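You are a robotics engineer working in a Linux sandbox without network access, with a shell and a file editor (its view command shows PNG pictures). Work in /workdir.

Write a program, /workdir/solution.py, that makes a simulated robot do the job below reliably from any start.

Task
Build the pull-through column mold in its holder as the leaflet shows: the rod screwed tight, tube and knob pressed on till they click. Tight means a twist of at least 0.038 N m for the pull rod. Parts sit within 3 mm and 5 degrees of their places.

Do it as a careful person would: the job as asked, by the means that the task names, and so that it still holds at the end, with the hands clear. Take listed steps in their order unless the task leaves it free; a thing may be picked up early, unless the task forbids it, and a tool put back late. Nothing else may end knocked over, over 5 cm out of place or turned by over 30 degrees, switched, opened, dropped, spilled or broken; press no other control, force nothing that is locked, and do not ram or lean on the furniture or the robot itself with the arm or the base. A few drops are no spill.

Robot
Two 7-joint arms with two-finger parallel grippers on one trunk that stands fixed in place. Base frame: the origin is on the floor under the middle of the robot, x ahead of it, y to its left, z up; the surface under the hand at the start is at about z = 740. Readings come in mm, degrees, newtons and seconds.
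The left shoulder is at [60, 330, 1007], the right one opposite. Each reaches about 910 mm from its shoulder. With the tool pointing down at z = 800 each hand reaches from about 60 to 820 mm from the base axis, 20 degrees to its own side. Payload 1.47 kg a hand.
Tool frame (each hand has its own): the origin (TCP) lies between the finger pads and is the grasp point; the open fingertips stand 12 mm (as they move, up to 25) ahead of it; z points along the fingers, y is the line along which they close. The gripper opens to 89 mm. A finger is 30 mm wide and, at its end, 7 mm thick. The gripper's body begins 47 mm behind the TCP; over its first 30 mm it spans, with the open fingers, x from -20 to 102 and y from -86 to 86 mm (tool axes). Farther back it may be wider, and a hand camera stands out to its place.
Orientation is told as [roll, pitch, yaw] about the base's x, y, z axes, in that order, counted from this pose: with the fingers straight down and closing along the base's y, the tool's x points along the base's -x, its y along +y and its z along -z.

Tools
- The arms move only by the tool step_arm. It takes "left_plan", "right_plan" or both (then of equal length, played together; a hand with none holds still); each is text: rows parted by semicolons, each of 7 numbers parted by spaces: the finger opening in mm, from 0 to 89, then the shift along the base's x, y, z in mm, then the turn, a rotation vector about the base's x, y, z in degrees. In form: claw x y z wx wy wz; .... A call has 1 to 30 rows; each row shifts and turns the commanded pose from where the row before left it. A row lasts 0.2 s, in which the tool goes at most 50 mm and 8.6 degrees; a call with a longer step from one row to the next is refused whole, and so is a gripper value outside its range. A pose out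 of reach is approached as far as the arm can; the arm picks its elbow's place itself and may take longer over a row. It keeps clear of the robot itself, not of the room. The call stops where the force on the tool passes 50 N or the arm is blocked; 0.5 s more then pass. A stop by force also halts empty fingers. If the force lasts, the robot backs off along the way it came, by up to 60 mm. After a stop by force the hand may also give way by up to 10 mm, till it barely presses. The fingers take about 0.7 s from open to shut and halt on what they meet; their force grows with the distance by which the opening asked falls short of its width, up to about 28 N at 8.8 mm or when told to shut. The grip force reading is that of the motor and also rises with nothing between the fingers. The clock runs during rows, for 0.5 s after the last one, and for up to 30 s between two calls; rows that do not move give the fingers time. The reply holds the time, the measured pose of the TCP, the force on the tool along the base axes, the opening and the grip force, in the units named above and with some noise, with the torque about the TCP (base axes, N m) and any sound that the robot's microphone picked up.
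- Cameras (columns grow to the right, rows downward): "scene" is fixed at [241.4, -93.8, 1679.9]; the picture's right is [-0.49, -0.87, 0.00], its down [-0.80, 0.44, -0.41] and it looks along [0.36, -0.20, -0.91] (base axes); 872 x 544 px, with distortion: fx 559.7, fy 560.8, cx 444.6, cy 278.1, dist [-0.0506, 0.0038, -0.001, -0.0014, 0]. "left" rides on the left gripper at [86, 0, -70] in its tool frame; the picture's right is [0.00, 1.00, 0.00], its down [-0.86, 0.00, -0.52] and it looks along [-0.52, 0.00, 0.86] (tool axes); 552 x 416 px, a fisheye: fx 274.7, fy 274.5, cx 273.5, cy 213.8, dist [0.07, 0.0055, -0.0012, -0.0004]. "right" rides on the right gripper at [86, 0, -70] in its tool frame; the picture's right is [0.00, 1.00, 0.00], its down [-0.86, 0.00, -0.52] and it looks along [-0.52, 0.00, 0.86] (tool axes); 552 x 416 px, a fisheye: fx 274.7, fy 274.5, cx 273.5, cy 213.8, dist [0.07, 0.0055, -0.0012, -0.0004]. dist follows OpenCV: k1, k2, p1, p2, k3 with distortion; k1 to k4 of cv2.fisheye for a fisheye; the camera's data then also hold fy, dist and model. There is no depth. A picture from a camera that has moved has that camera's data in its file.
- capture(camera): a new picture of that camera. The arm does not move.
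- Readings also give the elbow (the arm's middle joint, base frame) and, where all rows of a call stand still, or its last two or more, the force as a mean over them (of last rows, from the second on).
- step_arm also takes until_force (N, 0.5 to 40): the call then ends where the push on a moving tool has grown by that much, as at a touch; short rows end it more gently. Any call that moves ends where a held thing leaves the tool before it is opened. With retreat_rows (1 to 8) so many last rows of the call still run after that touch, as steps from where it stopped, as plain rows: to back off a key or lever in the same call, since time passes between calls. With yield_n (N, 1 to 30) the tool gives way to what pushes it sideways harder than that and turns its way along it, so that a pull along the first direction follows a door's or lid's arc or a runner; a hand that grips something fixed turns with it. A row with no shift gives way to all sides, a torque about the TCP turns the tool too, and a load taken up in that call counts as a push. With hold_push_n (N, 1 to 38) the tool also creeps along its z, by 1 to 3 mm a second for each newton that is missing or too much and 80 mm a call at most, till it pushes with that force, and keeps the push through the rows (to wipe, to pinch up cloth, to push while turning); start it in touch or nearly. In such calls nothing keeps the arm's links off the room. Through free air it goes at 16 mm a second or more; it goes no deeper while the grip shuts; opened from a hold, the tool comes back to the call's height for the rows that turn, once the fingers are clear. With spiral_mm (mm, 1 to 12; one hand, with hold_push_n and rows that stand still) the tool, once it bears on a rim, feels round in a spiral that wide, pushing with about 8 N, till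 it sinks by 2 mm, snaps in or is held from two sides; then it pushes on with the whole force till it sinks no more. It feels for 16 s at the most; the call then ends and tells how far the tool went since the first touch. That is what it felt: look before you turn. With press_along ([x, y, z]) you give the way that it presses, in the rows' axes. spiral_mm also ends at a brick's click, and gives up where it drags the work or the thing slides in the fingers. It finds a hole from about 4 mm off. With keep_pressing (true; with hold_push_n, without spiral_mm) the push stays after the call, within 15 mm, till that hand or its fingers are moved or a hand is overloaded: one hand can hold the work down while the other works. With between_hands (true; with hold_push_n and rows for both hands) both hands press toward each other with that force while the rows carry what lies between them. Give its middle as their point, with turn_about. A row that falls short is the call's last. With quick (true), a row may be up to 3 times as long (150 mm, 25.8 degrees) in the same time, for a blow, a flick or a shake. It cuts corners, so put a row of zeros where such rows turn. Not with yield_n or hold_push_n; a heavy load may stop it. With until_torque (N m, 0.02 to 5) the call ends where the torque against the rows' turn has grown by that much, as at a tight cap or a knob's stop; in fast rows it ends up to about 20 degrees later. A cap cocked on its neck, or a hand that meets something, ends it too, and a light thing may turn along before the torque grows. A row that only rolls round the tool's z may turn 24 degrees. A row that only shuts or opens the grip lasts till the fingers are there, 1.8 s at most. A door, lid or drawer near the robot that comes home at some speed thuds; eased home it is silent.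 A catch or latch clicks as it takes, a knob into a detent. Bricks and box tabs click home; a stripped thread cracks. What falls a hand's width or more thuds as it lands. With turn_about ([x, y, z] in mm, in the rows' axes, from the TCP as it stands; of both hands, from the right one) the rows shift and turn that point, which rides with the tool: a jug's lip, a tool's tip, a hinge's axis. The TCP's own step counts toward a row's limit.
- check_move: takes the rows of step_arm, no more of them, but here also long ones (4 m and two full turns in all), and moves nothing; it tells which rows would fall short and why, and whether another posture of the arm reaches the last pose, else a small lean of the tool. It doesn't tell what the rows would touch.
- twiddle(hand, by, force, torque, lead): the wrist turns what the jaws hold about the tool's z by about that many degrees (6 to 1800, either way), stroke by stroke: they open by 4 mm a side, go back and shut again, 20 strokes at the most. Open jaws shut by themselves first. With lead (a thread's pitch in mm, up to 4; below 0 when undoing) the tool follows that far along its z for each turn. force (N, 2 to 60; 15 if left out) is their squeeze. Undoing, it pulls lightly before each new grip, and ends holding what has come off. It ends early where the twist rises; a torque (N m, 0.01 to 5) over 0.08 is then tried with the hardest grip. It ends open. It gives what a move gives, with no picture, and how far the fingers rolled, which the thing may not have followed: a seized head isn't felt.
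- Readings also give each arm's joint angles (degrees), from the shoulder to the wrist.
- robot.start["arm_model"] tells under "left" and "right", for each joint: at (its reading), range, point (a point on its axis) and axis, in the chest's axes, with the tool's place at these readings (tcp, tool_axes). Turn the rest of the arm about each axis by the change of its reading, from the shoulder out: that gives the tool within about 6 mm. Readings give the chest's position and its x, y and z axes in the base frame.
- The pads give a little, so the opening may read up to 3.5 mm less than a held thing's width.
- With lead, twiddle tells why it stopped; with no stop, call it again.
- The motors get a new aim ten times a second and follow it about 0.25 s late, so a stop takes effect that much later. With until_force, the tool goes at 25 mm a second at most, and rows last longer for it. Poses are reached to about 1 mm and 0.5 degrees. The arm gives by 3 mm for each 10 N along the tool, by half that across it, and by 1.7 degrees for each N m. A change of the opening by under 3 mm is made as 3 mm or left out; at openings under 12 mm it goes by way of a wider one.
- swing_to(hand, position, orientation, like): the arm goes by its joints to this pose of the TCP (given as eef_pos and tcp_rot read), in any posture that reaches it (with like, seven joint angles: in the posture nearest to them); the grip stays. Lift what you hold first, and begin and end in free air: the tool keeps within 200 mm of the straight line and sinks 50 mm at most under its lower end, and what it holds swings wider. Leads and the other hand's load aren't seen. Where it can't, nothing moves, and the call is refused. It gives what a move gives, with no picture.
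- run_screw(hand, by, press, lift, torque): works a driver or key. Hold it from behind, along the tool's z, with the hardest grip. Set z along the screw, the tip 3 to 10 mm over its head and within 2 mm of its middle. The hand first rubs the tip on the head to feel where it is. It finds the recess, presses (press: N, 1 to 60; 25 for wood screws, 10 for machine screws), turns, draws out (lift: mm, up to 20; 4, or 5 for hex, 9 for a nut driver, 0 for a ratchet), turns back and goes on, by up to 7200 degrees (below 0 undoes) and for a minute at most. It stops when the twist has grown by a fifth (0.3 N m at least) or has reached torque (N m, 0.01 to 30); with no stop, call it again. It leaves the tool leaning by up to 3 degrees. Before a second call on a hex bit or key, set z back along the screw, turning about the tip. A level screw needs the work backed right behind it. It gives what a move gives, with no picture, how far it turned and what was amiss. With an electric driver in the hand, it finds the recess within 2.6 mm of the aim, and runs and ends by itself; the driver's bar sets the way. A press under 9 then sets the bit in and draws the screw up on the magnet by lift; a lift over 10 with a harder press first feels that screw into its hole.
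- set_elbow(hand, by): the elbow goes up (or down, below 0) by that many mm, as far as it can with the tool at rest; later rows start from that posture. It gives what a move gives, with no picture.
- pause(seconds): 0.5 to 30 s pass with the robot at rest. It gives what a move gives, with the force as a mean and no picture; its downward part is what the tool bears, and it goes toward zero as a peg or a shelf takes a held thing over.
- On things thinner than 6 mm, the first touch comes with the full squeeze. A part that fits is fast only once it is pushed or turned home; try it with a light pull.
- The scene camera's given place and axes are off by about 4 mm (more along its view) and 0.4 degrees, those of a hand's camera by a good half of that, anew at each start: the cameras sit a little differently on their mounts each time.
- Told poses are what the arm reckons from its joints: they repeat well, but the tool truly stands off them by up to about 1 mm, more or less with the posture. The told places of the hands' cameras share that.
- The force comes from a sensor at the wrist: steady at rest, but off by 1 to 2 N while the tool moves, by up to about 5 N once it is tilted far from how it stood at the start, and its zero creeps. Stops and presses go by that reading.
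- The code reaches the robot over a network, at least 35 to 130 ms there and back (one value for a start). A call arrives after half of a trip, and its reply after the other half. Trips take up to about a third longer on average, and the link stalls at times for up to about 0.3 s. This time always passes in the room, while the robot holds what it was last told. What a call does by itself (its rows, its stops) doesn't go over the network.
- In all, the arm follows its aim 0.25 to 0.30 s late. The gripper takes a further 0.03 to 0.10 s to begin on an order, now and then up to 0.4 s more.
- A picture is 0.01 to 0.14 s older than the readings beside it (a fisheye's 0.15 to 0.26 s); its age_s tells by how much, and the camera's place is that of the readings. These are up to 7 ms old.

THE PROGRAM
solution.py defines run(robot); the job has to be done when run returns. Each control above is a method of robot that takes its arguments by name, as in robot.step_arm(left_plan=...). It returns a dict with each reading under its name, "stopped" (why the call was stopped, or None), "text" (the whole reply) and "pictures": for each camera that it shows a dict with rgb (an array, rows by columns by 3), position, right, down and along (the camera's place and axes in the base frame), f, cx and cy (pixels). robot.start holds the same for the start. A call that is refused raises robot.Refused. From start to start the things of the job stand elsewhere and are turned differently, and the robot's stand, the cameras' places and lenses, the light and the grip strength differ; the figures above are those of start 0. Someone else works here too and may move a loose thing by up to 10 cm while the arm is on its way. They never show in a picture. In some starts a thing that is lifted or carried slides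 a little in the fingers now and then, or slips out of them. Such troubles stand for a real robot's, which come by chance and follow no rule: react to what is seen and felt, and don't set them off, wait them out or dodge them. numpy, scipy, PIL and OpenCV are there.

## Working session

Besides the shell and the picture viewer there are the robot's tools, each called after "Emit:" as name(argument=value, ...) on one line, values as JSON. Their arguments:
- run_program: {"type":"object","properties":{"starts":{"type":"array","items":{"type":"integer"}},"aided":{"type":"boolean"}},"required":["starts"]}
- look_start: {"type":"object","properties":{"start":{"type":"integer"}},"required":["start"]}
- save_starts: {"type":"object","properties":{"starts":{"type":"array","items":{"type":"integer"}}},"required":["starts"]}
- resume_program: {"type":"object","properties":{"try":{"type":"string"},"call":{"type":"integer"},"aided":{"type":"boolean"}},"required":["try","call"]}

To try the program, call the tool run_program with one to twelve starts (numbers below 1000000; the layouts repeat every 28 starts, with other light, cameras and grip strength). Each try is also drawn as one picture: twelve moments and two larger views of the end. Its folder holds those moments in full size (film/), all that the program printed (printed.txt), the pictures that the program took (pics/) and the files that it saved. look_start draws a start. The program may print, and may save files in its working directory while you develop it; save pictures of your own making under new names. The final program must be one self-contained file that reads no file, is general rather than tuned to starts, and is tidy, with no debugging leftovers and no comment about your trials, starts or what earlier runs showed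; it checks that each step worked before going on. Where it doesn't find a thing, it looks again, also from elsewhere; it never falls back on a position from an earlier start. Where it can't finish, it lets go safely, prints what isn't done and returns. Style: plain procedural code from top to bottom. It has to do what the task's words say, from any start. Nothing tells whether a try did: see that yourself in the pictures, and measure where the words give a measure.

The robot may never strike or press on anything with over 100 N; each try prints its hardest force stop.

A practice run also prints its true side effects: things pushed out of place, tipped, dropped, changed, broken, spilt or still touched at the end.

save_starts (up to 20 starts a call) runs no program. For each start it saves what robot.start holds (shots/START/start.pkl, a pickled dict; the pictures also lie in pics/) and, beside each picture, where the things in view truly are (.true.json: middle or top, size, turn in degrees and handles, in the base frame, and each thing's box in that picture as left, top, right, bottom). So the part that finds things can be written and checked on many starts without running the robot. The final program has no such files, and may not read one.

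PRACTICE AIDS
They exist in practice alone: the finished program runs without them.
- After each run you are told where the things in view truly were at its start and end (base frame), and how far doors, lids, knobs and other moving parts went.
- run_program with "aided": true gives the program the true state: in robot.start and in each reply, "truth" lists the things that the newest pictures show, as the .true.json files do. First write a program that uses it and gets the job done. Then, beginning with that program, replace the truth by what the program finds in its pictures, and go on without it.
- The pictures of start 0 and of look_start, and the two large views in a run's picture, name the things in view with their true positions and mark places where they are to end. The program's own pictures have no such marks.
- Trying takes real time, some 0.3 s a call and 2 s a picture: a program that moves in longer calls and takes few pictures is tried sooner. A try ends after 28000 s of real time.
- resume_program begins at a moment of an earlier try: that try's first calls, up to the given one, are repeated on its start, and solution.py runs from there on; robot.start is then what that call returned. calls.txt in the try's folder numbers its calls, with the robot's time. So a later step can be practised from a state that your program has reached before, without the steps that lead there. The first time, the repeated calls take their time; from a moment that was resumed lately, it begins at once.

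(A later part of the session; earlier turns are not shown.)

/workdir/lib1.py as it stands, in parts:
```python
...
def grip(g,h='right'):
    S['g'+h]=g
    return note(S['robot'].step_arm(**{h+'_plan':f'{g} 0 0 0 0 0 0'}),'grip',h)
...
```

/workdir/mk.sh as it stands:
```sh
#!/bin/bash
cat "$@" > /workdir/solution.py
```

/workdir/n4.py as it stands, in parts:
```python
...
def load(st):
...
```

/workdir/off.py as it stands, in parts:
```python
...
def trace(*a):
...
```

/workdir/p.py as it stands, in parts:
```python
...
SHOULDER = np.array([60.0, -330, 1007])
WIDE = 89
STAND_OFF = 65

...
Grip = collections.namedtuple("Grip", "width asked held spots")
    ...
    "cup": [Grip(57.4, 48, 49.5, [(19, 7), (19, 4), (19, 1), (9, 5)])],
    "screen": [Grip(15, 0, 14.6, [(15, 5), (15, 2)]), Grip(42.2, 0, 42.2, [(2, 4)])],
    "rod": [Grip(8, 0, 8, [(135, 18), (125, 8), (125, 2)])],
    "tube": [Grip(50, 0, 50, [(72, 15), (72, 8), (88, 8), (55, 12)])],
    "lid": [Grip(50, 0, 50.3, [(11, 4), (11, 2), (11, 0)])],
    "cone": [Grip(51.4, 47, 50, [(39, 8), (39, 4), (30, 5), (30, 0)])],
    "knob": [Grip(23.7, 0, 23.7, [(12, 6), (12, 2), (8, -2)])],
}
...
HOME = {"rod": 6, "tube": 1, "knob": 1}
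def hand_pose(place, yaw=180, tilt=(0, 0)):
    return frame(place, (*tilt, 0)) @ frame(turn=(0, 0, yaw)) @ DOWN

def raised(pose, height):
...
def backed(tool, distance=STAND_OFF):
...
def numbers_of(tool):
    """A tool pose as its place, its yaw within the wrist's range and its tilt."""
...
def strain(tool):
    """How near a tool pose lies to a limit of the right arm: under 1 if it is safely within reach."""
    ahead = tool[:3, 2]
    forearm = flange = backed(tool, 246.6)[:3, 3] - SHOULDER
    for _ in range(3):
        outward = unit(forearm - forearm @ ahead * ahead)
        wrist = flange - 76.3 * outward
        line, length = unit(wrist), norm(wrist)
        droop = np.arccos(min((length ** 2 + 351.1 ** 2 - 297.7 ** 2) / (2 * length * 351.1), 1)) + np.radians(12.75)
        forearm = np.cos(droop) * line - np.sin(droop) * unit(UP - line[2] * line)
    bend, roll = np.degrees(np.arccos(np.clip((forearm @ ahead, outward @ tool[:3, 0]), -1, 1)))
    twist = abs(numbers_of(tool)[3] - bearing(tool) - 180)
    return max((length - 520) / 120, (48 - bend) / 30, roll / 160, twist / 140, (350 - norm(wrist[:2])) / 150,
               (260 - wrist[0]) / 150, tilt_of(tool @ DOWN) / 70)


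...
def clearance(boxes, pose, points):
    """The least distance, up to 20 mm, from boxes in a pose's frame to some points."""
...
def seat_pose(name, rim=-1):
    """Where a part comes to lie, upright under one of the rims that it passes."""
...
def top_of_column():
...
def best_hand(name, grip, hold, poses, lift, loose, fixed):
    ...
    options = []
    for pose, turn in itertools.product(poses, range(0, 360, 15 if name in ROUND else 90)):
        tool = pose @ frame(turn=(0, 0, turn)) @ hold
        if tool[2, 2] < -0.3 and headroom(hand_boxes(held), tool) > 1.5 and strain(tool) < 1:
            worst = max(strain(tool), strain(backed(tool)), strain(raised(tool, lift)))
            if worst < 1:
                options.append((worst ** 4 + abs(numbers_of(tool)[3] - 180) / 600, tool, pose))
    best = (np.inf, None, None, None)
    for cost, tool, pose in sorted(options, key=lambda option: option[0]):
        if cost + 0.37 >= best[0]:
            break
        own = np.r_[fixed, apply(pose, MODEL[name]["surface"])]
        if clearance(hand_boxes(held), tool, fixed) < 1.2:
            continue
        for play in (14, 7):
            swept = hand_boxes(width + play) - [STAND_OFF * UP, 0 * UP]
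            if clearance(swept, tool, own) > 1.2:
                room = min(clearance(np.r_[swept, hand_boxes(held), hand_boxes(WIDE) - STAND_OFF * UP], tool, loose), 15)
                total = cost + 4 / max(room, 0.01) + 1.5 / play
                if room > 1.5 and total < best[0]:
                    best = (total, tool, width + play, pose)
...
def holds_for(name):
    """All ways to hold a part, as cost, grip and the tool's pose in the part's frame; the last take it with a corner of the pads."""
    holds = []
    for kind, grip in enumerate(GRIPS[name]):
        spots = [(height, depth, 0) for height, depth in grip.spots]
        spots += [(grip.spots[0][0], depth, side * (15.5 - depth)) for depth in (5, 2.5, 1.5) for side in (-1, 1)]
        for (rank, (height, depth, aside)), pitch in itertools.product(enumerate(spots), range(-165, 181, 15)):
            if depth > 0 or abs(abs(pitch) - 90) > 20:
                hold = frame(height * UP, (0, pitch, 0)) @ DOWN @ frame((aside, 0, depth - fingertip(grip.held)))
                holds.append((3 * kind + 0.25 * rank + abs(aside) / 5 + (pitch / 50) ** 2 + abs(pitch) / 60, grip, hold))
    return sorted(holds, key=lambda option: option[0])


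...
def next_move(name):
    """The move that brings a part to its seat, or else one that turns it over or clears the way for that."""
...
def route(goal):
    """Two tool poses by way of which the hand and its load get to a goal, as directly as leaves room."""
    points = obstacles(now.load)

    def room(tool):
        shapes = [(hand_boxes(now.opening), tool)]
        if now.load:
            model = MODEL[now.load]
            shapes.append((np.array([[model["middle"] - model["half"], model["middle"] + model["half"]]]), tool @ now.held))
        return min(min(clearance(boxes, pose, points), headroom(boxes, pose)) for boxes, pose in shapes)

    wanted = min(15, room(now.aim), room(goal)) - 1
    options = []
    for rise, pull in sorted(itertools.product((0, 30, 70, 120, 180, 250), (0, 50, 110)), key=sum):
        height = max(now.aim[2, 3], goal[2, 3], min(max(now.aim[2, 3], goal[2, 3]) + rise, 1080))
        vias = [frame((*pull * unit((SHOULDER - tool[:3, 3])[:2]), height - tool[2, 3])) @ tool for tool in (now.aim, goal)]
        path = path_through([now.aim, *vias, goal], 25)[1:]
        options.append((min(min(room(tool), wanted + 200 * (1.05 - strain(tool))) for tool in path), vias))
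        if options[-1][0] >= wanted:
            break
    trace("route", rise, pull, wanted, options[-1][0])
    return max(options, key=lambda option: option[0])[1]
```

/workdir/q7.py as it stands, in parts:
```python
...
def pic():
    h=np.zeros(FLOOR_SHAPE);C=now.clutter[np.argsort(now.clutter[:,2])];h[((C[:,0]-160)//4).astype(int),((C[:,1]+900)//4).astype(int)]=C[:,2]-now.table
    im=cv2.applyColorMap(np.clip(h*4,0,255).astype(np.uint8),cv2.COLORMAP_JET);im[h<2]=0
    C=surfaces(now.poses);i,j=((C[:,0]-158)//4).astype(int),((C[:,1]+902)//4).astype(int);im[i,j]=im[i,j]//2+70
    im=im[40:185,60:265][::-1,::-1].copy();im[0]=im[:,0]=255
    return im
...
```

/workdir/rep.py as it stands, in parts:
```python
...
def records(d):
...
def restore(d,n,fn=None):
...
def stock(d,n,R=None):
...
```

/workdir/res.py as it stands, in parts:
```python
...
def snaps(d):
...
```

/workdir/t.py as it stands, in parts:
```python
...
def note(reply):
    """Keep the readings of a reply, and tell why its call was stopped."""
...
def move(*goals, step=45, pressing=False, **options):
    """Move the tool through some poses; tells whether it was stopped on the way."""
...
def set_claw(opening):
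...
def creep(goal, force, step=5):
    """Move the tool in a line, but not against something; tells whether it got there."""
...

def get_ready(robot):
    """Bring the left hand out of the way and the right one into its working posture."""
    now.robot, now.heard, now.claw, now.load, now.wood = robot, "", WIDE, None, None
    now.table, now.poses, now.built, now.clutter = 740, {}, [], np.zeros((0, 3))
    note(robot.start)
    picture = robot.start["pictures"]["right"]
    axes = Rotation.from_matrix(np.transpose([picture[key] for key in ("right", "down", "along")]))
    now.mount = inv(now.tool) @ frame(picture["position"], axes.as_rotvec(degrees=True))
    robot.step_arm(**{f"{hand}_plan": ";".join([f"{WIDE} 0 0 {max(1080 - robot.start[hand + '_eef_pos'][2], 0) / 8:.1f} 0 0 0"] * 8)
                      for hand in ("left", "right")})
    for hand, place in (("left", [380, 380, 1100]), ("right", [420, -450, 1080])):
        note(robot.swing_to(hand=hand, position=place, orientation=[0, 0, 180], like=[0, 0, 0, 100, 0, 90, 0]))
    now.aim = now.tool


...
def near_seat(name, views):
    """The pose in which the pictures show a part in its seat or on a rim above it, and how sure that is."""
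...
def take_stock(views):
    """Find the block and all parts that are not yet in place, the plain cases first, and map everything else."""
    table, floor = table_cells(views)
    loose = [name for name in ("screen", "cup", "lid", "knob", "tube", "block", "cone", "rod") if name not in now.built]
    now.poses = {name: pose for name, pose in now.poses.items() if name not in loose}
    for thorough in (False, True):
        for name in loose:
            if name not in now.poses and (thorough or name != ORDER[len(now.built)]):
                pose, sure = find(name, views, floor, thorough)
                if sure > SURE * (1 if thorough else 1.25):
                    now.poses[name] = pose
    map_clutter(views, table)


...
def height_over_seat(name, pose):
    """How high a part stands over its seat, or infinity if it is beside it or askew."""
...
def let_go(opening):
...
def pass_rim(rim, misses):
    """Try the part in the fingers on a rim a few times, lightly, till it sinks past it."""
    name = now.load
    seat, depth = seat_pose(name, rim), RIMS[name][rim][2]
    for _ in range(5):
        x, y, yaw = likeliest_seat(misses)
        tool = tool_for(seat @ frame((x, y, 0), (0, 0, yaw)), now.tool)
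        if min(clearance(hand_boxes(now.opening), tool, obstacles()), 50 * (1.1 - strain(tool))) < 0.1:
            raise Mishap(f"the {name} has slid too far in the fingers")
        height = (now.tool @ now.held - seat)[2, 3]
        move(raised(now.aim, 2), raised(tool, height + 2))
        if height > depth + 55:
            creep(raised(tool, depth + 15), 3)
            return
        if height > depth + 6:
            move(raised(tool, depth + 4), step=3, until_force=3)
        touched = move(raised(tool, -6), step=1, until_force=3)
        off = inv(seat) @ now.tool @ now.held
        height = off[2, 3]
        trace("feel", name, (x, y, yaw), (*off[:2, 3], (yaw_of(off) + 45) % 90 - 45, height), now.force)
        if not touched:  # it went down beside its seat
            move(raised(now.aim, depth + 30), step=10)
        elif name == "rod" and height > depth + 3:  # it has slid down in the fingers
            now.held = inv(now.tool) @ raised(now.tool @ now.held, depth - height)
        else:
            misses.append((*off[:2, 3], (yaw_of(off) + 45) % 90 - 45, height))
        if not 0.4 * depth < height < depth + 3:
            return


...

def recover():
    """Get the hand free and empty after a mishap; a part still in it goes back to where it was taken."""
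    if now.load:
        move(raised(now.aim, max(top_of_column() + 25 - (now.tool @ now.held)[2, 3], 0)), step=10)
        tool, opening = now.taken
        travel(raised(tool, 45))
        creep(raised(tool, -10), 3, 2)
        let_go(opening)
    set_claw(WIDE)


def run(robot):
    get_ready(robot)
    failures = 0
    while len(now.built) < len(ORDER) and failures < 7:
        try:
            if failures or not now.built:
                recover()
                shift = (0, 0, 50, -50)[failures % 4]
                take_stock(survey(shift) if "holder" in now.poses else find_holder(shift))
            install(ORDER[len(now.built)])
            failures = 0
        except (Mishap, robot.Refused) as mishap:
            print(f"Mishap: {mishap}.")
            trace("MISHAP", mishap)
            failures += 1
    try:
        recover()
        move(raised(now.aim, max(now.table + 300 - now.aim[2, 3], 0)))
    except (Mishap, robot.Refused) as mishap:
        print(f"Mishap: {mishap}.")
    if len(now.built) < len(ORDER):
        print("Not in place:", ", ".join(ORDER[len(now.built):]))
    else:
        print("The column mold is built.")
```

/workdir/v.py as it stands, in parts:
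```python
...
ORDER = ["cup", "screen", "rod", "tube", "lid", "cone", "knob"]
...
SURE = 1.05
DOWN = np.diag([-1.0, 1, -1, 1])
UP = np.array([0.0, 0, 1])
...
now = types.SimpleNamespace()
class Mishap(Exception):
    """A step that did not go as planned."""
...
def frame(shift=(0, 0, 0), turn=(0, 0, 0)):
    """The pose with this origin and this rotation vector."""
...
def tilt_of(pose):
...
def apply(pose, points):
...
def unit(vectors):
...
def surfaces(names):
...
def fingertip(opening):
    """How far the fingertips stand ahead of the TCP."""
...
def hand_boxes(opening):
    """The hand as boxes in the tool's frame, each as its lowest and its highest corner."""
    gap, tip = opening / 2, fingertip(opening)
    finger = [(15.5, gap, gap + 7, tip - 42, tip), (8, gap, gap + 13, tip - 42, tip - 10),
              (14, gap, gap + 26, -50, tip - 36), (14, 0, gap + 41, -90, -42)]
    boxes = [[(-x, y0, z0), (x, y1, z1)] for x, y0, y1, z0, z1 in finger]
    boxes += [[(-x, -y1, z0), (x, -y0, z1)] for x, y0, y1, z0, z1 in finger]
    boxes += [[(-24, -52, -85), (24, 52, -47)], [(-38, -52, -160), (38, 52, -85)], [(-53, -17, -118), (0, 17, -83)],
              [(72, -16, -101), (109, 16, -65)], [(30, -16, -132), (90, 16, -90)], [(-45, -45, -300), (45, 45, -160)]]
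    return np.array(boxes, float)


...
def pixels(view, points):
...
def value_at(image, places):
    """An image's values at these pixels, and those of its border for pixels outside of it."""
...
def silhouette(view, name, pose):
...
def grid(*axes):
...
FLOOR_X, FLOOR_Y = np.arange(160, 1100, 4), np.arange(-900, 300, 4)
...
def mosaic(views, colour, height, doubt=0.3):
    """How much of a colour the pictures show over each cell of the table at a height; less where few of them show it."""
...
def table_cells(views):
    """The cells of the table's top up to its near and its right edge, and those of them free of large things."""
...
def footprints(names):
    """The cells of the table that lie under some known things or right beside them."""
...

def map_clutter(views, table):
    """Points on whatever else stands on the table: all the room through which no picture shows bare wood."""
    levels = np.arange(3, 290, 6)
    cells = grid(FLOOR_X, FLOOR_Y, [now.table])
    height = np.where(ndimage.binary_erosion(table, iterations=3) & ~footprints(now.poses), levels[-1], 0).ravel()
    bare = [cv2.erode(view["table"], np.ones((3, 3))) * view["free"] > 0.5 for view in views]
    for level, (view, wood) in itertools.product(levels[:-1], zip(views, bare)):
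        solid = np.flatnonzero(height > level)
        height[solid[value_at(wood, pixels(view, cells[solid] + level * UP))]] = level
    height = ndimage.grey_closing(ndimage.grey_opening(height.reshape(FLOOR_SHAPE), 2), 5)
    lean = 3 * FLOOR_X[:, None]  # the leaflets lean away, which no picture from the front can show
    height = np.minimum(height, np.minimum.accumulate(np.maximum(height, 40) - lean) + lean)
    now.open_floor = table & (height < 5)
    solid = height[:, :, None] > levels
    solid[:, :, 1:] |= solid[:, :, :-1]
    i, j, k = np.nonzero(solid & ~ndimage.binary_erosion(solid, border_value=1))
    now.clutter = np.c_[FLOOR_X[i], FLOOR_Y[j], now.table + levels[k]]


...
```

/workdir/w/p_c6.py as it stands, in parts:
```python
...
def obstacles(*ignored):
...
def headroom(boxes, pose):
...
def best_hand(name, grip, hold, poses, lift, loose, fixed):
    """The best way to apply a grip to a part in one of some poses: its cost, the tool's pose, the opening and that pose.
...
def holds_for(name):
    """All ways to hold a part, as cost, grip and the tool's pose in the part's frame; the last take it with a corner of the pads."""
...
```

View /workdir/w/a.png

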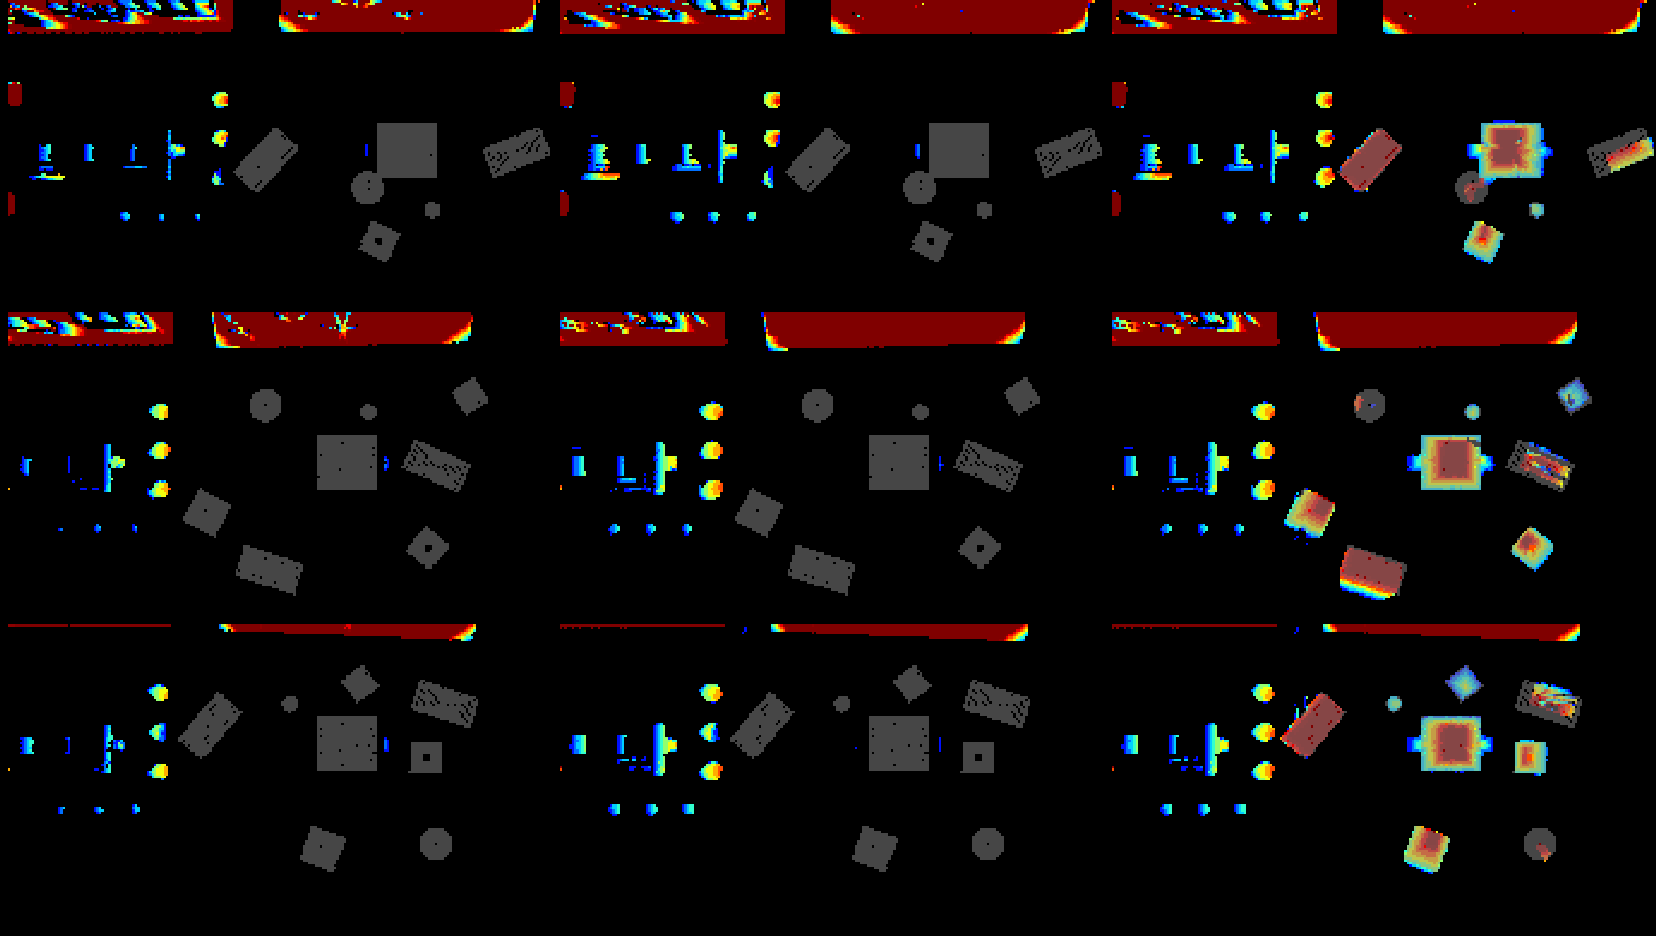

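```bash
cd /workdir && sed -i 's/C=surfaces(now.poses);i,j/C=np.clip(surfaces(now.poses),(165,-890,0),(1090,290,2000));i,j/' q7.py && time python q7.py
```

```text
71
real	0m30.097s
user	0m37.334s
sys	0m2.099s
```

View /workdir/w/a.png

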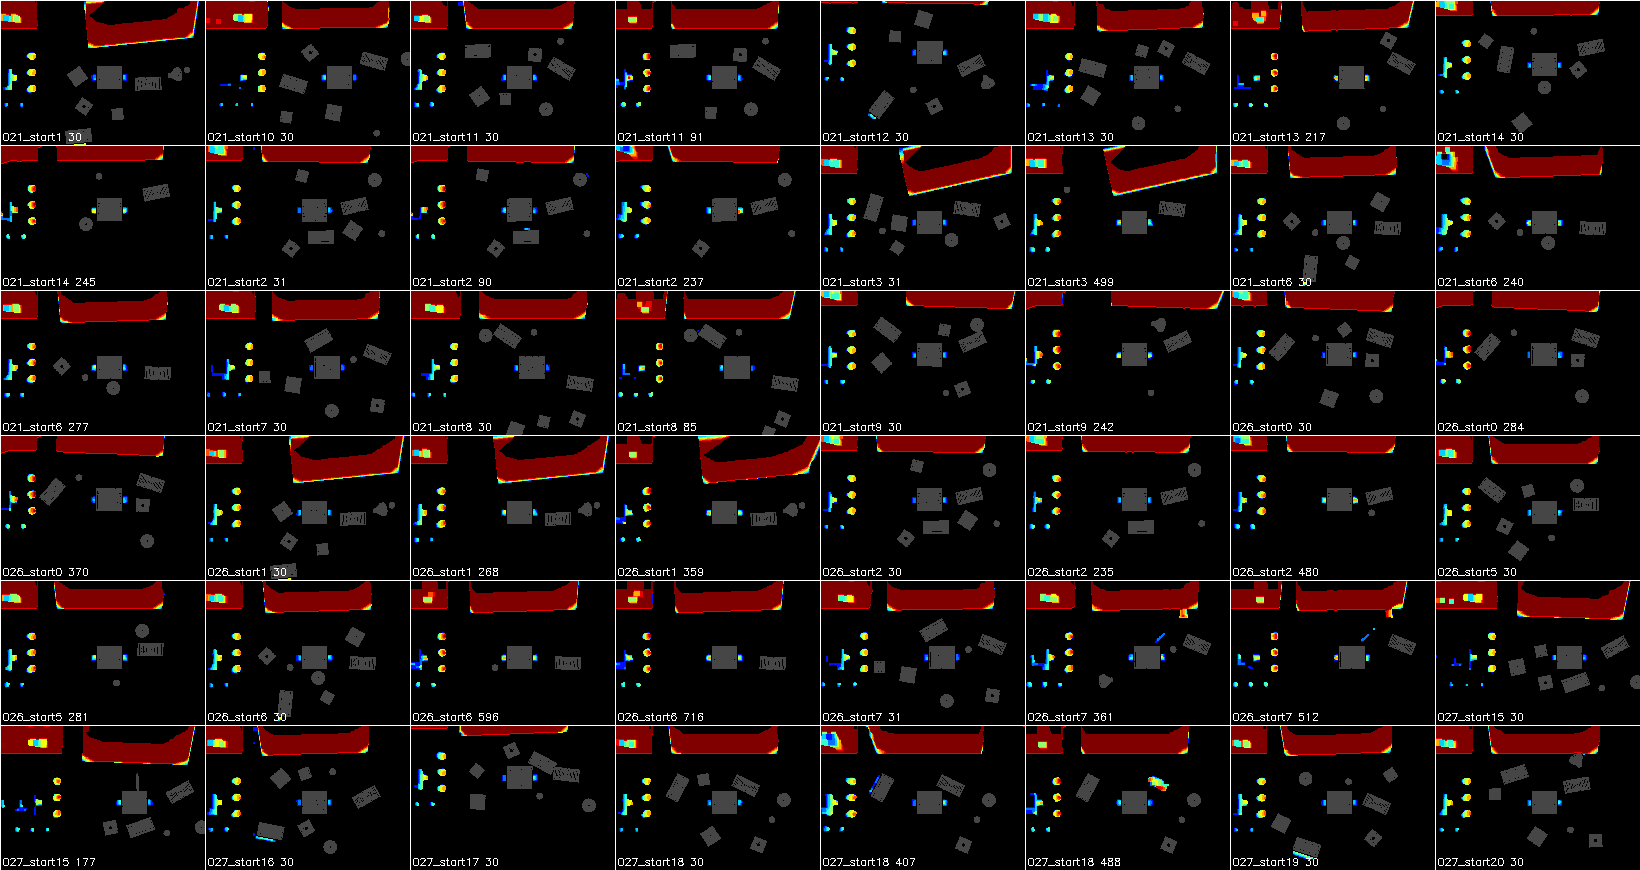

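```bash
cd /workdir && python - <<'E'
s=open('v.py').read()
a=s.index('def map_clutter');b=s.index('    height = ndimage.grey_closing')
s=s[:a]+'''def with_strangers(view):
    """A picture that also tells where it shows bare wood, and where something that is not known."""
    wood = cv2.erode(view["table"], np.ones((3, 3))) > 0.5
    known = np.zeros(wood.shape, np.uint8)
    for name, pose in now.poses.items():
        cv2.fillConvexPoly(known, silhouette(view, name, pose), 1)
    return {**view, "wood": wood & (view["free"] > 0), "strange": ~wood & (cv2.dilate(known, np.ones((7, 7))) == 0)}


def map_clutter(views, table):
    """Points on whatever else stands on the table: all the room over it through which no picture shows bare wood."""
    views, levels = [with_strangers(view) for view in views], np.arange(3, 290, 6)
    cells = grid(FLOOR_X, FLOOR_Y, [now.table])
    covered = ndimage.binary_erosion(table, iterations=3) & ~footprints(now.poses) & (mosaic(views, "strange", now.table) > 0)
    height = np.where(covered, levels[-1], 0).ravel()
    for level, view in itertools.product(levels[:-1], views):
        solid = np.flatnonzero(height > level)
        height[solid[value_at(view["wood"], pixels(view, cells[solid] + level * UP))]] = level
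'''+s[b:]
open('v.py','w').write(s)

s=open('p.py').read()
s=s.replace('''"screen": [Grip(15, 0, 14.6, [(15, 5), (15, 2)])''','''"screen": [Grip(15, 0, 14.6, [(15, 7), (15, 5), (15, 2)])''')
s=s.replace('''[(11, 4), (11, 2), (11, 0)]''','''[(11, 9), (11, 7), (11, 4), (11, 0)]''')
s=s.replace('''[(39, 8), (39, 4), (30, 5), (30, 0)]''','''[(39, 15), (39, 8), (39, 4), (30, 5), (30, 0)]''')
s=s.replace('''[(12, 6), (12, 2), (8, -2)]''','''[(12, 9), (12, 6), (12, 2), (8, -2)]''')
s=s.replace('''    bend, roll = np.degrees(np.arccos(np.clip((forearm @ ahead, outward @ tool[:3, 0]), -1, 1)))
''','''    cosines = forearm @ ahead, unit(np.cross(forearm, ahead)) @ unit(np.cross(UP, line)), outward @ tool[:3, 0]
    bend, swivel, roll = np.degrees(np.arccos(np.clip(cosines, -1, 1)))
''')
s=s.replace('''    return max((length - 520) / 120, (48 - bend) / 30, roll / 160, twist / 140, (350 - norm(wrist[:2])) / 150,
               (260 - wrist[0]) / 150, tilt_of(tool @ DOWN) / 70)''','''    return max((length - 520) / 120, (48 - bend) / 30, (swivel - bend) / 80, roll / 160, twist / 140,
               (350 - norm(wrist[:2])) / 150, (260 - wrist[0]) / 150, tilt_of(tool @ DOWN) / 70)''')
s=s.replace('''        if clearance(hand_boxes(held), tool, fixed) < 1.2:''','''        if clearance(hand_boxes(held + 3), tool, fixed) < 1:''')
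s=s.replace('''    for cost, tool, pose in sorted(options''','''    for cost, tool, pose in sorted(options''')
s=s.replace('''            spots += [''','''            spots += [''')
s=s.replace('''    for rise, pull in sorted(itertools.product((0, 30, 70, 120, 180, 250), (0, 50, 110)), key=sum):
        height = max(now.aim[2, 3], goal[2, 3], min(max(now.aim[2, 3], goal[2, 3]) + rise, 1080))
        vias = [frame((*pull * unit((SHOULDER - tool[:3, 3])[:2]), height - tool[2, 3])) @ tool for tool in (now.aim, goal)]
''','''    for rise, pull, upright in sorted(itertools.product((0, 30, 70, 120, 180, 250), (0, 50, 110), (0, 1)), key=sum):
        height = max(now.aim[2, 3], goal[2, 3], min(max(now.aim[2, 3], goal[2, 3]) + rise, 1080))
        vias = [hand_pose((*(end[:2] + pull * unit(SHOULDER[:2] - end[:2])), height), end[3], (0, 0) if upright else end[4:])
                for end in map(numbers_of, (now.aim, goal))]
''')
s=s.replace('trace("route", rise, pull, wanted','trace("route", rise, pull, upright, wanted')
open('p.py','w').write(s)
E
grep -n "holds.append" -B8 p.py; python q7.py; cat > q8.py <<'E'
from rep import *
SHOW={'plan'}
S=pickle.load(open('w/stocks.pkl','rb'))
import off
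for d,n,st in S[int(sys.argv[1])::2]:
    if n>35 or d.startswith('026'): continue
    now.__dict__.update(st)
    now.__dict__.pop('grip',None)
    out=[]
    for name in ORDER:
        if name not in now.poses: out.append(name+'?');break
        try:
            t0=time.time()
            for k in range(4):
                plan,seat=next_move(name)
                if seat: break
                now.poses[plan.name]=plan.goal;out.append(f'(park {plan.name})')
            tip=apply(plan.hold,fingertip(plan.grip.held)*UP)
            out.append(f'{name}:{tip[2]:.0f}/{tilt_of(plan.hold@DOWN):.0f}/{plan.opening-plan.grip.width:.0f},{plan.release-plan.grip.width:.0f}')
        except Mishap as e: out.append(f'<<{e}>>')
        now.poses[name]=raised(seat_pose(name),-HOME.get(name,0));now.built.append(name)
    print(d,*out,flush=True)
E
(python q8.py 0 > w/o0.txt & python q8.py 1 > w/o1.txt; wait); sort -V w/o0.txt w/o1.txt
```

```text
142-    """All ways to hold a part, as cost, grip and the tool's pose in the part's frame; the last take it with a corner of the pads."""
143-    holds = []
144-    for kind, grip in enumerate(GRIPS[name]):
145-        spots = [(height, depth, 0) for height, depth in grip.spots]
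146-        spots += [(grip.spots[0][0], depth, side * (15.5 - depth)) for depth in (5, 2.5, 1.5) for side in (-1, 1)]
147-        for (rank, (height, depth, aside)), pitch in itertools.product(enumerate(spots), range(-165, 181, 15)):
148-            if depth > 0 or abs(abs(pitch) - 90) > 20:
149-                hold = frame(height * UP, (0, pitch, 0)) @ DOWN @ frame((aside, 0, depth - fingertip(grip.held)))
150:                holds.append((3 * kind + 0.25 * rank + abs(aside) / 5 + (pitch / 50) ** 2 + abs(pitch) / 60, grip, hold))
71
021_start1 cup:12/0/14,14 screen:8/0/14,7 rod:117/0/14,14 tube:66/45/14,14 lid:4/0/14,14 cone:32/30/14,14 knob:3/0/14,14
021_start2 cup:12/0/14,14 screen:10/15/14,7 rod:117/0/14,14 tube:59/30/14,14 lid:4/0/14,14 cone:25/15/14,14 knob:3/0/14,14
021_start3 cup:12/0/14,14 screen:8/0/14,7 rod:117/0/14,14 tube:47/45/7,14 lid:4/0/14,14 cone:24/0/14,14 knob:6/0/14,14
021_start6 cup:12/0/14,14 screen:8/0/14,7 rod:117/0/14,14 tube:64/60/14,14 lid:4/0/14,14 cone:24/0/14,14 knob:3/0/14,14
021_start7 cup:12/0/14,14 screen:8/0/14,7 rod:117/0/14,14 tube:59/30/14,14 lid:4/0/14,14 cone:24/0/14,14 knob:3/0/14,14
021_start8 cup:15/15/14,14 screen:10/15/14,7 rod:117/0/14,14 tube:49/60/14,14 lid:4/0/14,14 cone:24/0/14,14 knob:10/15/14,14
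021_start9 cup:12/0/14,14 screen:8/0/14,7 rod:117/0/14,14 tube:64/60/14,14 lid:4/0/14,14 cone:25/15/14,14 knob:3/0/14,14
021_start10 cup:12/0/14,14 screen:8/0/14,7 rod:117/0/14,14 tube:59/30/14,14 lid:4/0/14,14 cone:24/0/14,14 knob:3/0/14,14
021_start11 cup:12/0/14,14 screen:8/0/14,7 rod:117/0/14,14 tube:61/45/14,14 lid:4/0/14,14 cone:24/0/14,14 knob:3/0/14,14
021_start12 cup:15/15/14,14 screen:10/15/14,7 rod:117/0/14,14 tube:59/30/14,14 lid:4/0/14,14 cone:24/0/14,14 knob:3/0/14,14
021_start13 cup:12/0/14,14 screen:8/0/14,7 rod:117/0/14,14 tube:64/60/14,14 lid:4/0/14,14 cone:24/0/14,14 knob:3/0/14,14
021_start14 cup:12/0/14,14 screen:10/15/14,7 rod:117/0/14,14 (park tube) tube:59/30/14,14 lid:4/0/14,14 cone:24/0/14,14 knob:10/15/14,14
027_start15 cup:12/0/14,14 screen:8/0/14,7 rod:117/0/14,14 tube:59/30/14,14 lid:4/0/14,14 cone:24/0/14,14 knob:3/0/14,14
027_start16 cup:12/0/14,14 screen:8/0/14,7 rod:117/0/14,14 tube:59/30/14,14 lid:4/0/14,14 cone:24/0/14,14 knob:3/0/14,14
027_start17 cup:12/0/14,14 screen:8/0/14,7 rod:118/15/14,14 tube:61/45/14,14 lid:11/30/14,14 cone:24/0/14,14 knob:3/0/14,14
027_start18 cup:12/0/14,14 screen:8/0/14,7 rod:117/0/14,14 tube:61/45/14,14 lid:4/0/14,14 cone:24/0/14,14 knob:3/0/14,14
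027_start19 cup:12/0/14,14 screen:8/0/14,7 rod:117/0/14,14 tube:66/45/14,14 lid:4/0/14,14 cone:24/0/14,14 knob:3/0/14,14
027_start20 cup:12/0/14,14 screen:8/0/14,7 rod:117/0/14,14 tube:61/45/14,14 lid:4/0/14,14 (park cone) cone:26/30/14,14 knob:3/0/14,14
027_start21 cup:12/0/14,14 screen:8/0/14,7 rod:117/0/14,14 tube:84/60/14,14 lid:4/0/14,14 cone:36/45/14,14 knob:3/0/14,14
027_start22 cup:12/0/14,14 screen:8/0/14,7 rod:117/0/14,14 tube:59/30/14,14 lid:4/0/14,14 cone:24/0/14,14 knob:3/0/14,14
027_start23 cup:12/0/14,14 screen:8/0/14,7 rod:117/0/14,14 (park tube) tube:66/45/14,14 lid:4/0/14,14 cone:24/0/14,14 knob:3/0/14,14
027_start24 cup:16/0/14,14 (park cone) screen:8/0/14,7 rod:117/0/14,14 tube:61/45/14,14 lid:4/0/14,14 cone:24/0/14,14 knob:3/0/14,14
027_start25 cup:12/0/14,14 screen:8/0/14,7 rod:118/15/14,14 (park tube) tube:59/30/14,14 lid:4/0/14,14 cone:24/0/14,14 knob:10/30/14,14
027_start26 cup:12/0/14,14 screen:8/0/14,7 rod:117/0/14,14 tube:64/60/14,14 lid:4/0/14,14 cone:24/0/14,14 knob:6/15/14,14
028_start18 cup:12/0/14,14 screen:8/0/14,7 rod:117/0/14,14 tube:61/45/14,14 lid:4/0/14,14 cone:24/0/14,14 knob:3/0/14,14
028_start19 cup:12/0/14,14 screen:8/0/14,7 rod:117/0/14,14 tube:66/45/14,14 lid:4/0/14,14 cone:24/0/14,14 knob:3/0/14,14
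028_start22 cup:12/0/14,14 screen:8/0/14,7 rod:117/0/14,14 tube:59/30/14,14 lid:4/0/14,14 cone:24/0/14,14 knob:3/0/14,14
028_start23 cup:12/0/14,14 screen:8/0/14,7 rod:117/0/14,14 (park tube) tube:59/30/7,14 lid:4/0/14,14 cone:24/0/14,14 knob:3/0/14,14
028_start27 cup:12/0/14,14 screen:8/0/14,7 rod:117/0/14,14 tube:66/45/14,14 lid:6/15/14,14 cone:24/0/14,14 knob:3/0/14,14
028_start28 cup:12/0/14,14 screen:8/0/14,7 rod:118/15/14,14 tube:49/60/14,14 lid:4/0/14,14 cone:24/0/14,14 knob:3/0/14,14
```

```bash
cd /workdir && cat > q9.py <<'E'
from rep import *
S=pickle.load(open('w/stocks.pkl','rb'))
d,n,st=[s for s in S if s[0]=='028_start22'][0]
now.__dict__.update(st)
for name in ORDER[:4]:
    now.poses[name]=raised(seat_pose(name),-HOME.get(name,0));now.built.append(name)
name='lid';fixed=["holder", *now.built]
loose, fixed = obstacles(name, *fixed), surfaces(fixed)
for cost,grip,hold in holds_for(name)[:4]:
    print(cost,hold[:3,3],best_hand(name,grip,hold,[now.poses[name]],45,loose,fixed)[0],best_hand(name,grip,hold,[seat_pose(name)],80,loose,fixed)[0],headroom(hand_boxes(50.3),now.poses[name]@hold),clearance(hand_boxes(53.3),seat_pose(name)@hold,fixed),now.poses[name][2,3]-now.table)
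E
python q9.py
```

```text
0.0 [ 0.    0.   24.58] 0.5552839258444583 inf 1.9999590706850086 0.0 0.0
0.25 [ 0.    0.   26.58] 0.5472935937974618 0.3740307950051158 3.9999590706833033 1.5754457898361807 0.0
0.33999999999999997 [-3.51  0.   24.11] inf inf -1.705040323970934 0.9232398475433001 0.0
0.33999999999999997 [ 3.51  0.   24.11] inf inf -1.7050656974747653 0.8365519048919623 0.0
```

```bash
cd /workdir && python - <<'E'
s=open('v.py').read()
s=s.replace("(14, 0, gap + 41, -90, -42)]","(14, gap / 2, gap + 41, -90, -42)]")
open('v.py','w').write(s)
s=open('t.py').read()
s=s.replace("clearance(hand_boxes(now.opening), tool, obstacles()), 50","clearance(hand_boxes(now.opening + 3), tool, obstacles()), 50")
s=s.replace('''    for hand, place in (("left", [380, 380, 1100]), ("right", [420, -450, 1080])):
        note(robot.swing_to(hand=hand, position=place, orientation=[0, 0, 180], like=[0, 0, 0, 100, 0, 90, 0]))
    now.aim = now.tool
''','''    for hand in REST:
        swing_to_rest(hand)
''')
s=s.replace('''def get_ready(robot):''','''def swing_to_rest(hand):
    """Bring a hand to its resting place, with the elbow up and the wrist in the middle of its range."""
    note(now.robot.swing_to(hand=hand, position=REST[hand], orientation=[0, 0, 180], like=[0, 0, 0, 100, 0, 90, 0]))
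    now.aim = now.tool


def get_ready(robot):''')
a=s.index('def recover');b=s.index('def run(')
s=s[:a]+'''def recover():
    """Bring the hand to rest, empty; a part still in it goes back to where it was taken."""
    if now.load:
        tool, opening = now.taken
        move(raised(now.aim, max(top_of_column() + 25 - (now.tool @ now.held)[2, 3], 0)), step=10)
        move(*route(raised(tool, 45)), raised(tool, 45))
        creep(raised(now.aim, tool[2, 3] - now.aim[2, 3] - 10), 3, 2)
        let_go(opening)
    set_claw(WIDE)
    if move(*route(hand_pose(REST["right"])), hand_pose(REST["right"])):
        raise Mishap("the hand was stopped on its way")
    swing_to_rest("right")


'''+s[b:]
s=s.replace('''        recover()
        move(raised(now.aim, max(now.table + 300 - now.aim[2, 3], 0)))
''','''        recover()
''')
open('t.py','w').write(s)
s=open('p.py').read()
s=s.replace("WIDE = 89\n",'REST = {"left": [380, 380, 1100], "right": [420, -450, 1080]}\nWIDE = 89\n')
open('p.py','w').write(s)
E
python q9.py; cat > q10.py <<'E'
from rep import *
for d in sorted(glob.glob('runs/02[1678]_*')):
    d=d[5:];R=records(d);S=snaps(d);out=[]
    for n in [s[0] for s in S if s[1]=='take_stock'][1:]:
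        V,_=stock(d,n,R)
        if now.built:
            now.poses={k:v for k,v in now.poses.items() if k in ('holder',*now.built)}
            pose,sure=near_seat(now.built[-1],V)
            out.append(f'{n}:{now.built[-1]} {sure:.2f}/{height_over_seat(now.built[-1],pose):.0f}')
    if out: print(d,*out,flush=True)
E
python q10.py; cat > q11.py <<'E'
from rep import *
SHOW={'route','plan'}
for d,n in (('028_start19',270),('027_start25',126)):
    n=[s[0] for s in snaps(d) if s[1]=='next_move' and s[0]<=n+1][-1]
    restore(d,n,'next_move');SHOW.discard('plan')
    name=ORDER[len(now.built)];t0=time.time()
    plan,seat=next_move(name);print(d,n,name,seat,numbers_of(plan.take),numbers_of(plan.put),time.time()-t0)
    route(backed(plan.take))
    now.aim=raised(plan.take,45);now.load=plan.name;now.held=inv(plan.hold);now.opening=50
    route(raised(plan.put,35 if not seat else top_of_column()+25-seat_pose(name)[2,3]))
E
python q11.py
```

```text
0.0 [ 0.    0.   24.58] 0.5552839258444583 0.3740307950051158 1.9999590706850086 1.6499999999999417 0.0
0.25 [ 0.    0.   26.58] 0.5472935937974618 0.3740307950051158 3.9999590706833033 1.6499999999999417 0.0
0.33999999999999997 [-3.51  0.   24.11] inf 0.41201850263466894 -1.705040323970934 1.6499999999999702 0.0
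0.33999999999999997 [ 3.51  0.   24.11] inf 0.5314912153699333 -1.7050656974747653 1.6499999999999417 0.0
021_start11 91:cup 2.00/-1
021_start13 217:tube 1.89/-1
021_start14 245:lid 2.14/-2
021_start2 90:cup 2.03/-1 237:rod 1.56/-7
021_start3 208:tube 1.93/-2 244:tube 1.93/-2 279:tube 1.91/-2 314:tube 1.93/-2 349:tube 1.90/-3 377:tube 1.92/-2 414:tube 1.90/-2 499:cone 1.82/-1
021_start6 200:rod 1.61/-6 240:rod 1.62/-7 277:rod 1.58/-7
021_start8 85:cup 2.05/-2
021_start9 242:lid 2.15/-1
026_start0 140:cup 1.92/-2 203:screen 1.35/1 284:screen 1.21/1 305:screen 1.31/-1 327:screen 1.25/-1 348:screen 1.18/-1 370:screen 1.20/0
026_start1 88:cup 2.07/-1 141:screen 1.35/-1 187:rod 1.90/-7 268:tube 1.95/-2 286:tube 1.93/-3 304:tube 1.93/-2 322:tube 1.93/-2 341:tube 1.91/-2 359:tube 1.98/-3
026_start2 111:cup 2.09/-1 146:cup 2.05/-1 181:cup 2.09/-1 235:screen 1.23/-1 281:rod 1.78/-7 365:tube 1.23/12 422:lid 2.14/-1 480:cone 1.84/-1
026_start5 112:cup 1.81/-1 141:screen 1.33/0 187:rod 1.95/-7 281:tube 1.33/-2 339:lid 2.17/-1 375:lid 2.18/-0 433:cone 1.86/-1 469:cone 1.87/-1
026_start6 115:cup 2.05/-1 168:screen 1.32/-1 214:rod 1.90/-7 296:tube 1.91/-2 353:lid 1.50/-0 596:lid 1.21/-1 624:cone 1.92/-1 644:cone 1.84/-1 662:cone 1.90/-1 680:cone 1.93/-1 698:cone 1.89/-1 716:cone 1.83/-1
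026_start7 87:cup 2.05/-1 148:screen 1.39/-1 222:rod 0.32/-6 303:tube 1.91/-1 361:lid 2.19/-0 422:cone 1.65/-1 440:cone 1.61/-1 458:cone 1.68/-1 476:cone 1.65/-1 494:cone 1.60/-1 512:cone 1.68/-1
027_start15 177:screen 1.39/-1
027_start18 371:screen 0.78/5 389:screen 0.70/3 407:screen 0.75/3 434:screen 0.80/3 461:screen 0.71/5 488:screen 0.69/3
027_start20 254:lid 2.18/-1
027_start23 455:screen 0.72/3 473:screen 0.68/3 491:screen 0.59/-0 514:screen 0.71/3 532:screen 0.67/3 550:screen 0.69/3
027_start24 82:cup 2.09/-1
027_start25 208:tube 1.85/-1
027_start26 214:tube 1.84/-2 249:tube 1.85/-2 267:tube 1.88/-2 295:tube 1.86/-2
028_start18 160:rod 1.80/-7
028_start19 215:tube 1.97/-2 242:tube 1.99/-2 270:tube 1.99/-1
028_start22 234:tube 1.87/-2
028_start23 160:rod 1.82/-7 181:rod 1.78/-7 209:rod 1.81/-8 297:tube 1.94/-2 325:tube 1.89/-2
028_start19 270 lid False [ 682.86 -142.97  785.72  174.15    0.      0.  ] [ 512.   -116.    785.72  180.      0.     -0.  ] 4.125959634780884
027_start25 127 tube False [ 772.8  -169.51  772.39  181.67    0.44  -14.99] [ 519.05 -492.95  772.39  225.     10.61  -10.61] 0.5469710826873779
```

```bash
cd /workdir && sed -i 's|(swivel - bend) / 80|swivel / 155|' p.py && python - <<'E'
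s=open('t.py').read()
s=s.replace('''    """Find the block and all parts that are not yet in place, the plain cases first, and map everything else."""
    table, floor = table_cells(views)
''','''    """Check the column, find the block and the loose parts, the plain cases first, and map everything else."""
    now.poses = {name: now.poses[name] for name in ("holder", *now.built)}
    while now.built and near_seat(now.built[-1], views)[1] < 0.9 * SURE:
        del now.poses[now.built.pop()]
    table, floor = table_cells(views)
''').replace('''    now.poses = {name: pose for name, pose in now.poses.items() if name not in loose}
''','')
open('t.py','w').write(s)
E
sed -i 's/^SHOW=.*/SHOW.add("route")/' q11.py; python q11.py
```

```text
028_start19 270 lid False [ 510.14 -336.38  768.9   195.13   11.74  -43.44] [ 508.46 -112.46  768.9   135.    -31.82  -31.82] 3.857414484024048
0 route 250 110 1 14 -30.86
0 route 250 110 1 14 -28.15
027_start25 127 tube True [ 746.12 -170.29  772.34  181.67    1.75  -59.97] [ 688.48 -286.66  860.69   89.89   30.     -0.06] 0.043738365173339844
0 route 250 110 1 14 -34.30
0 route 250 110 1 14 -38.98
```

```bash
cd /workdir && ./mk.sh v.py p.py t.py dev.py
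```

```text
(no output)
```

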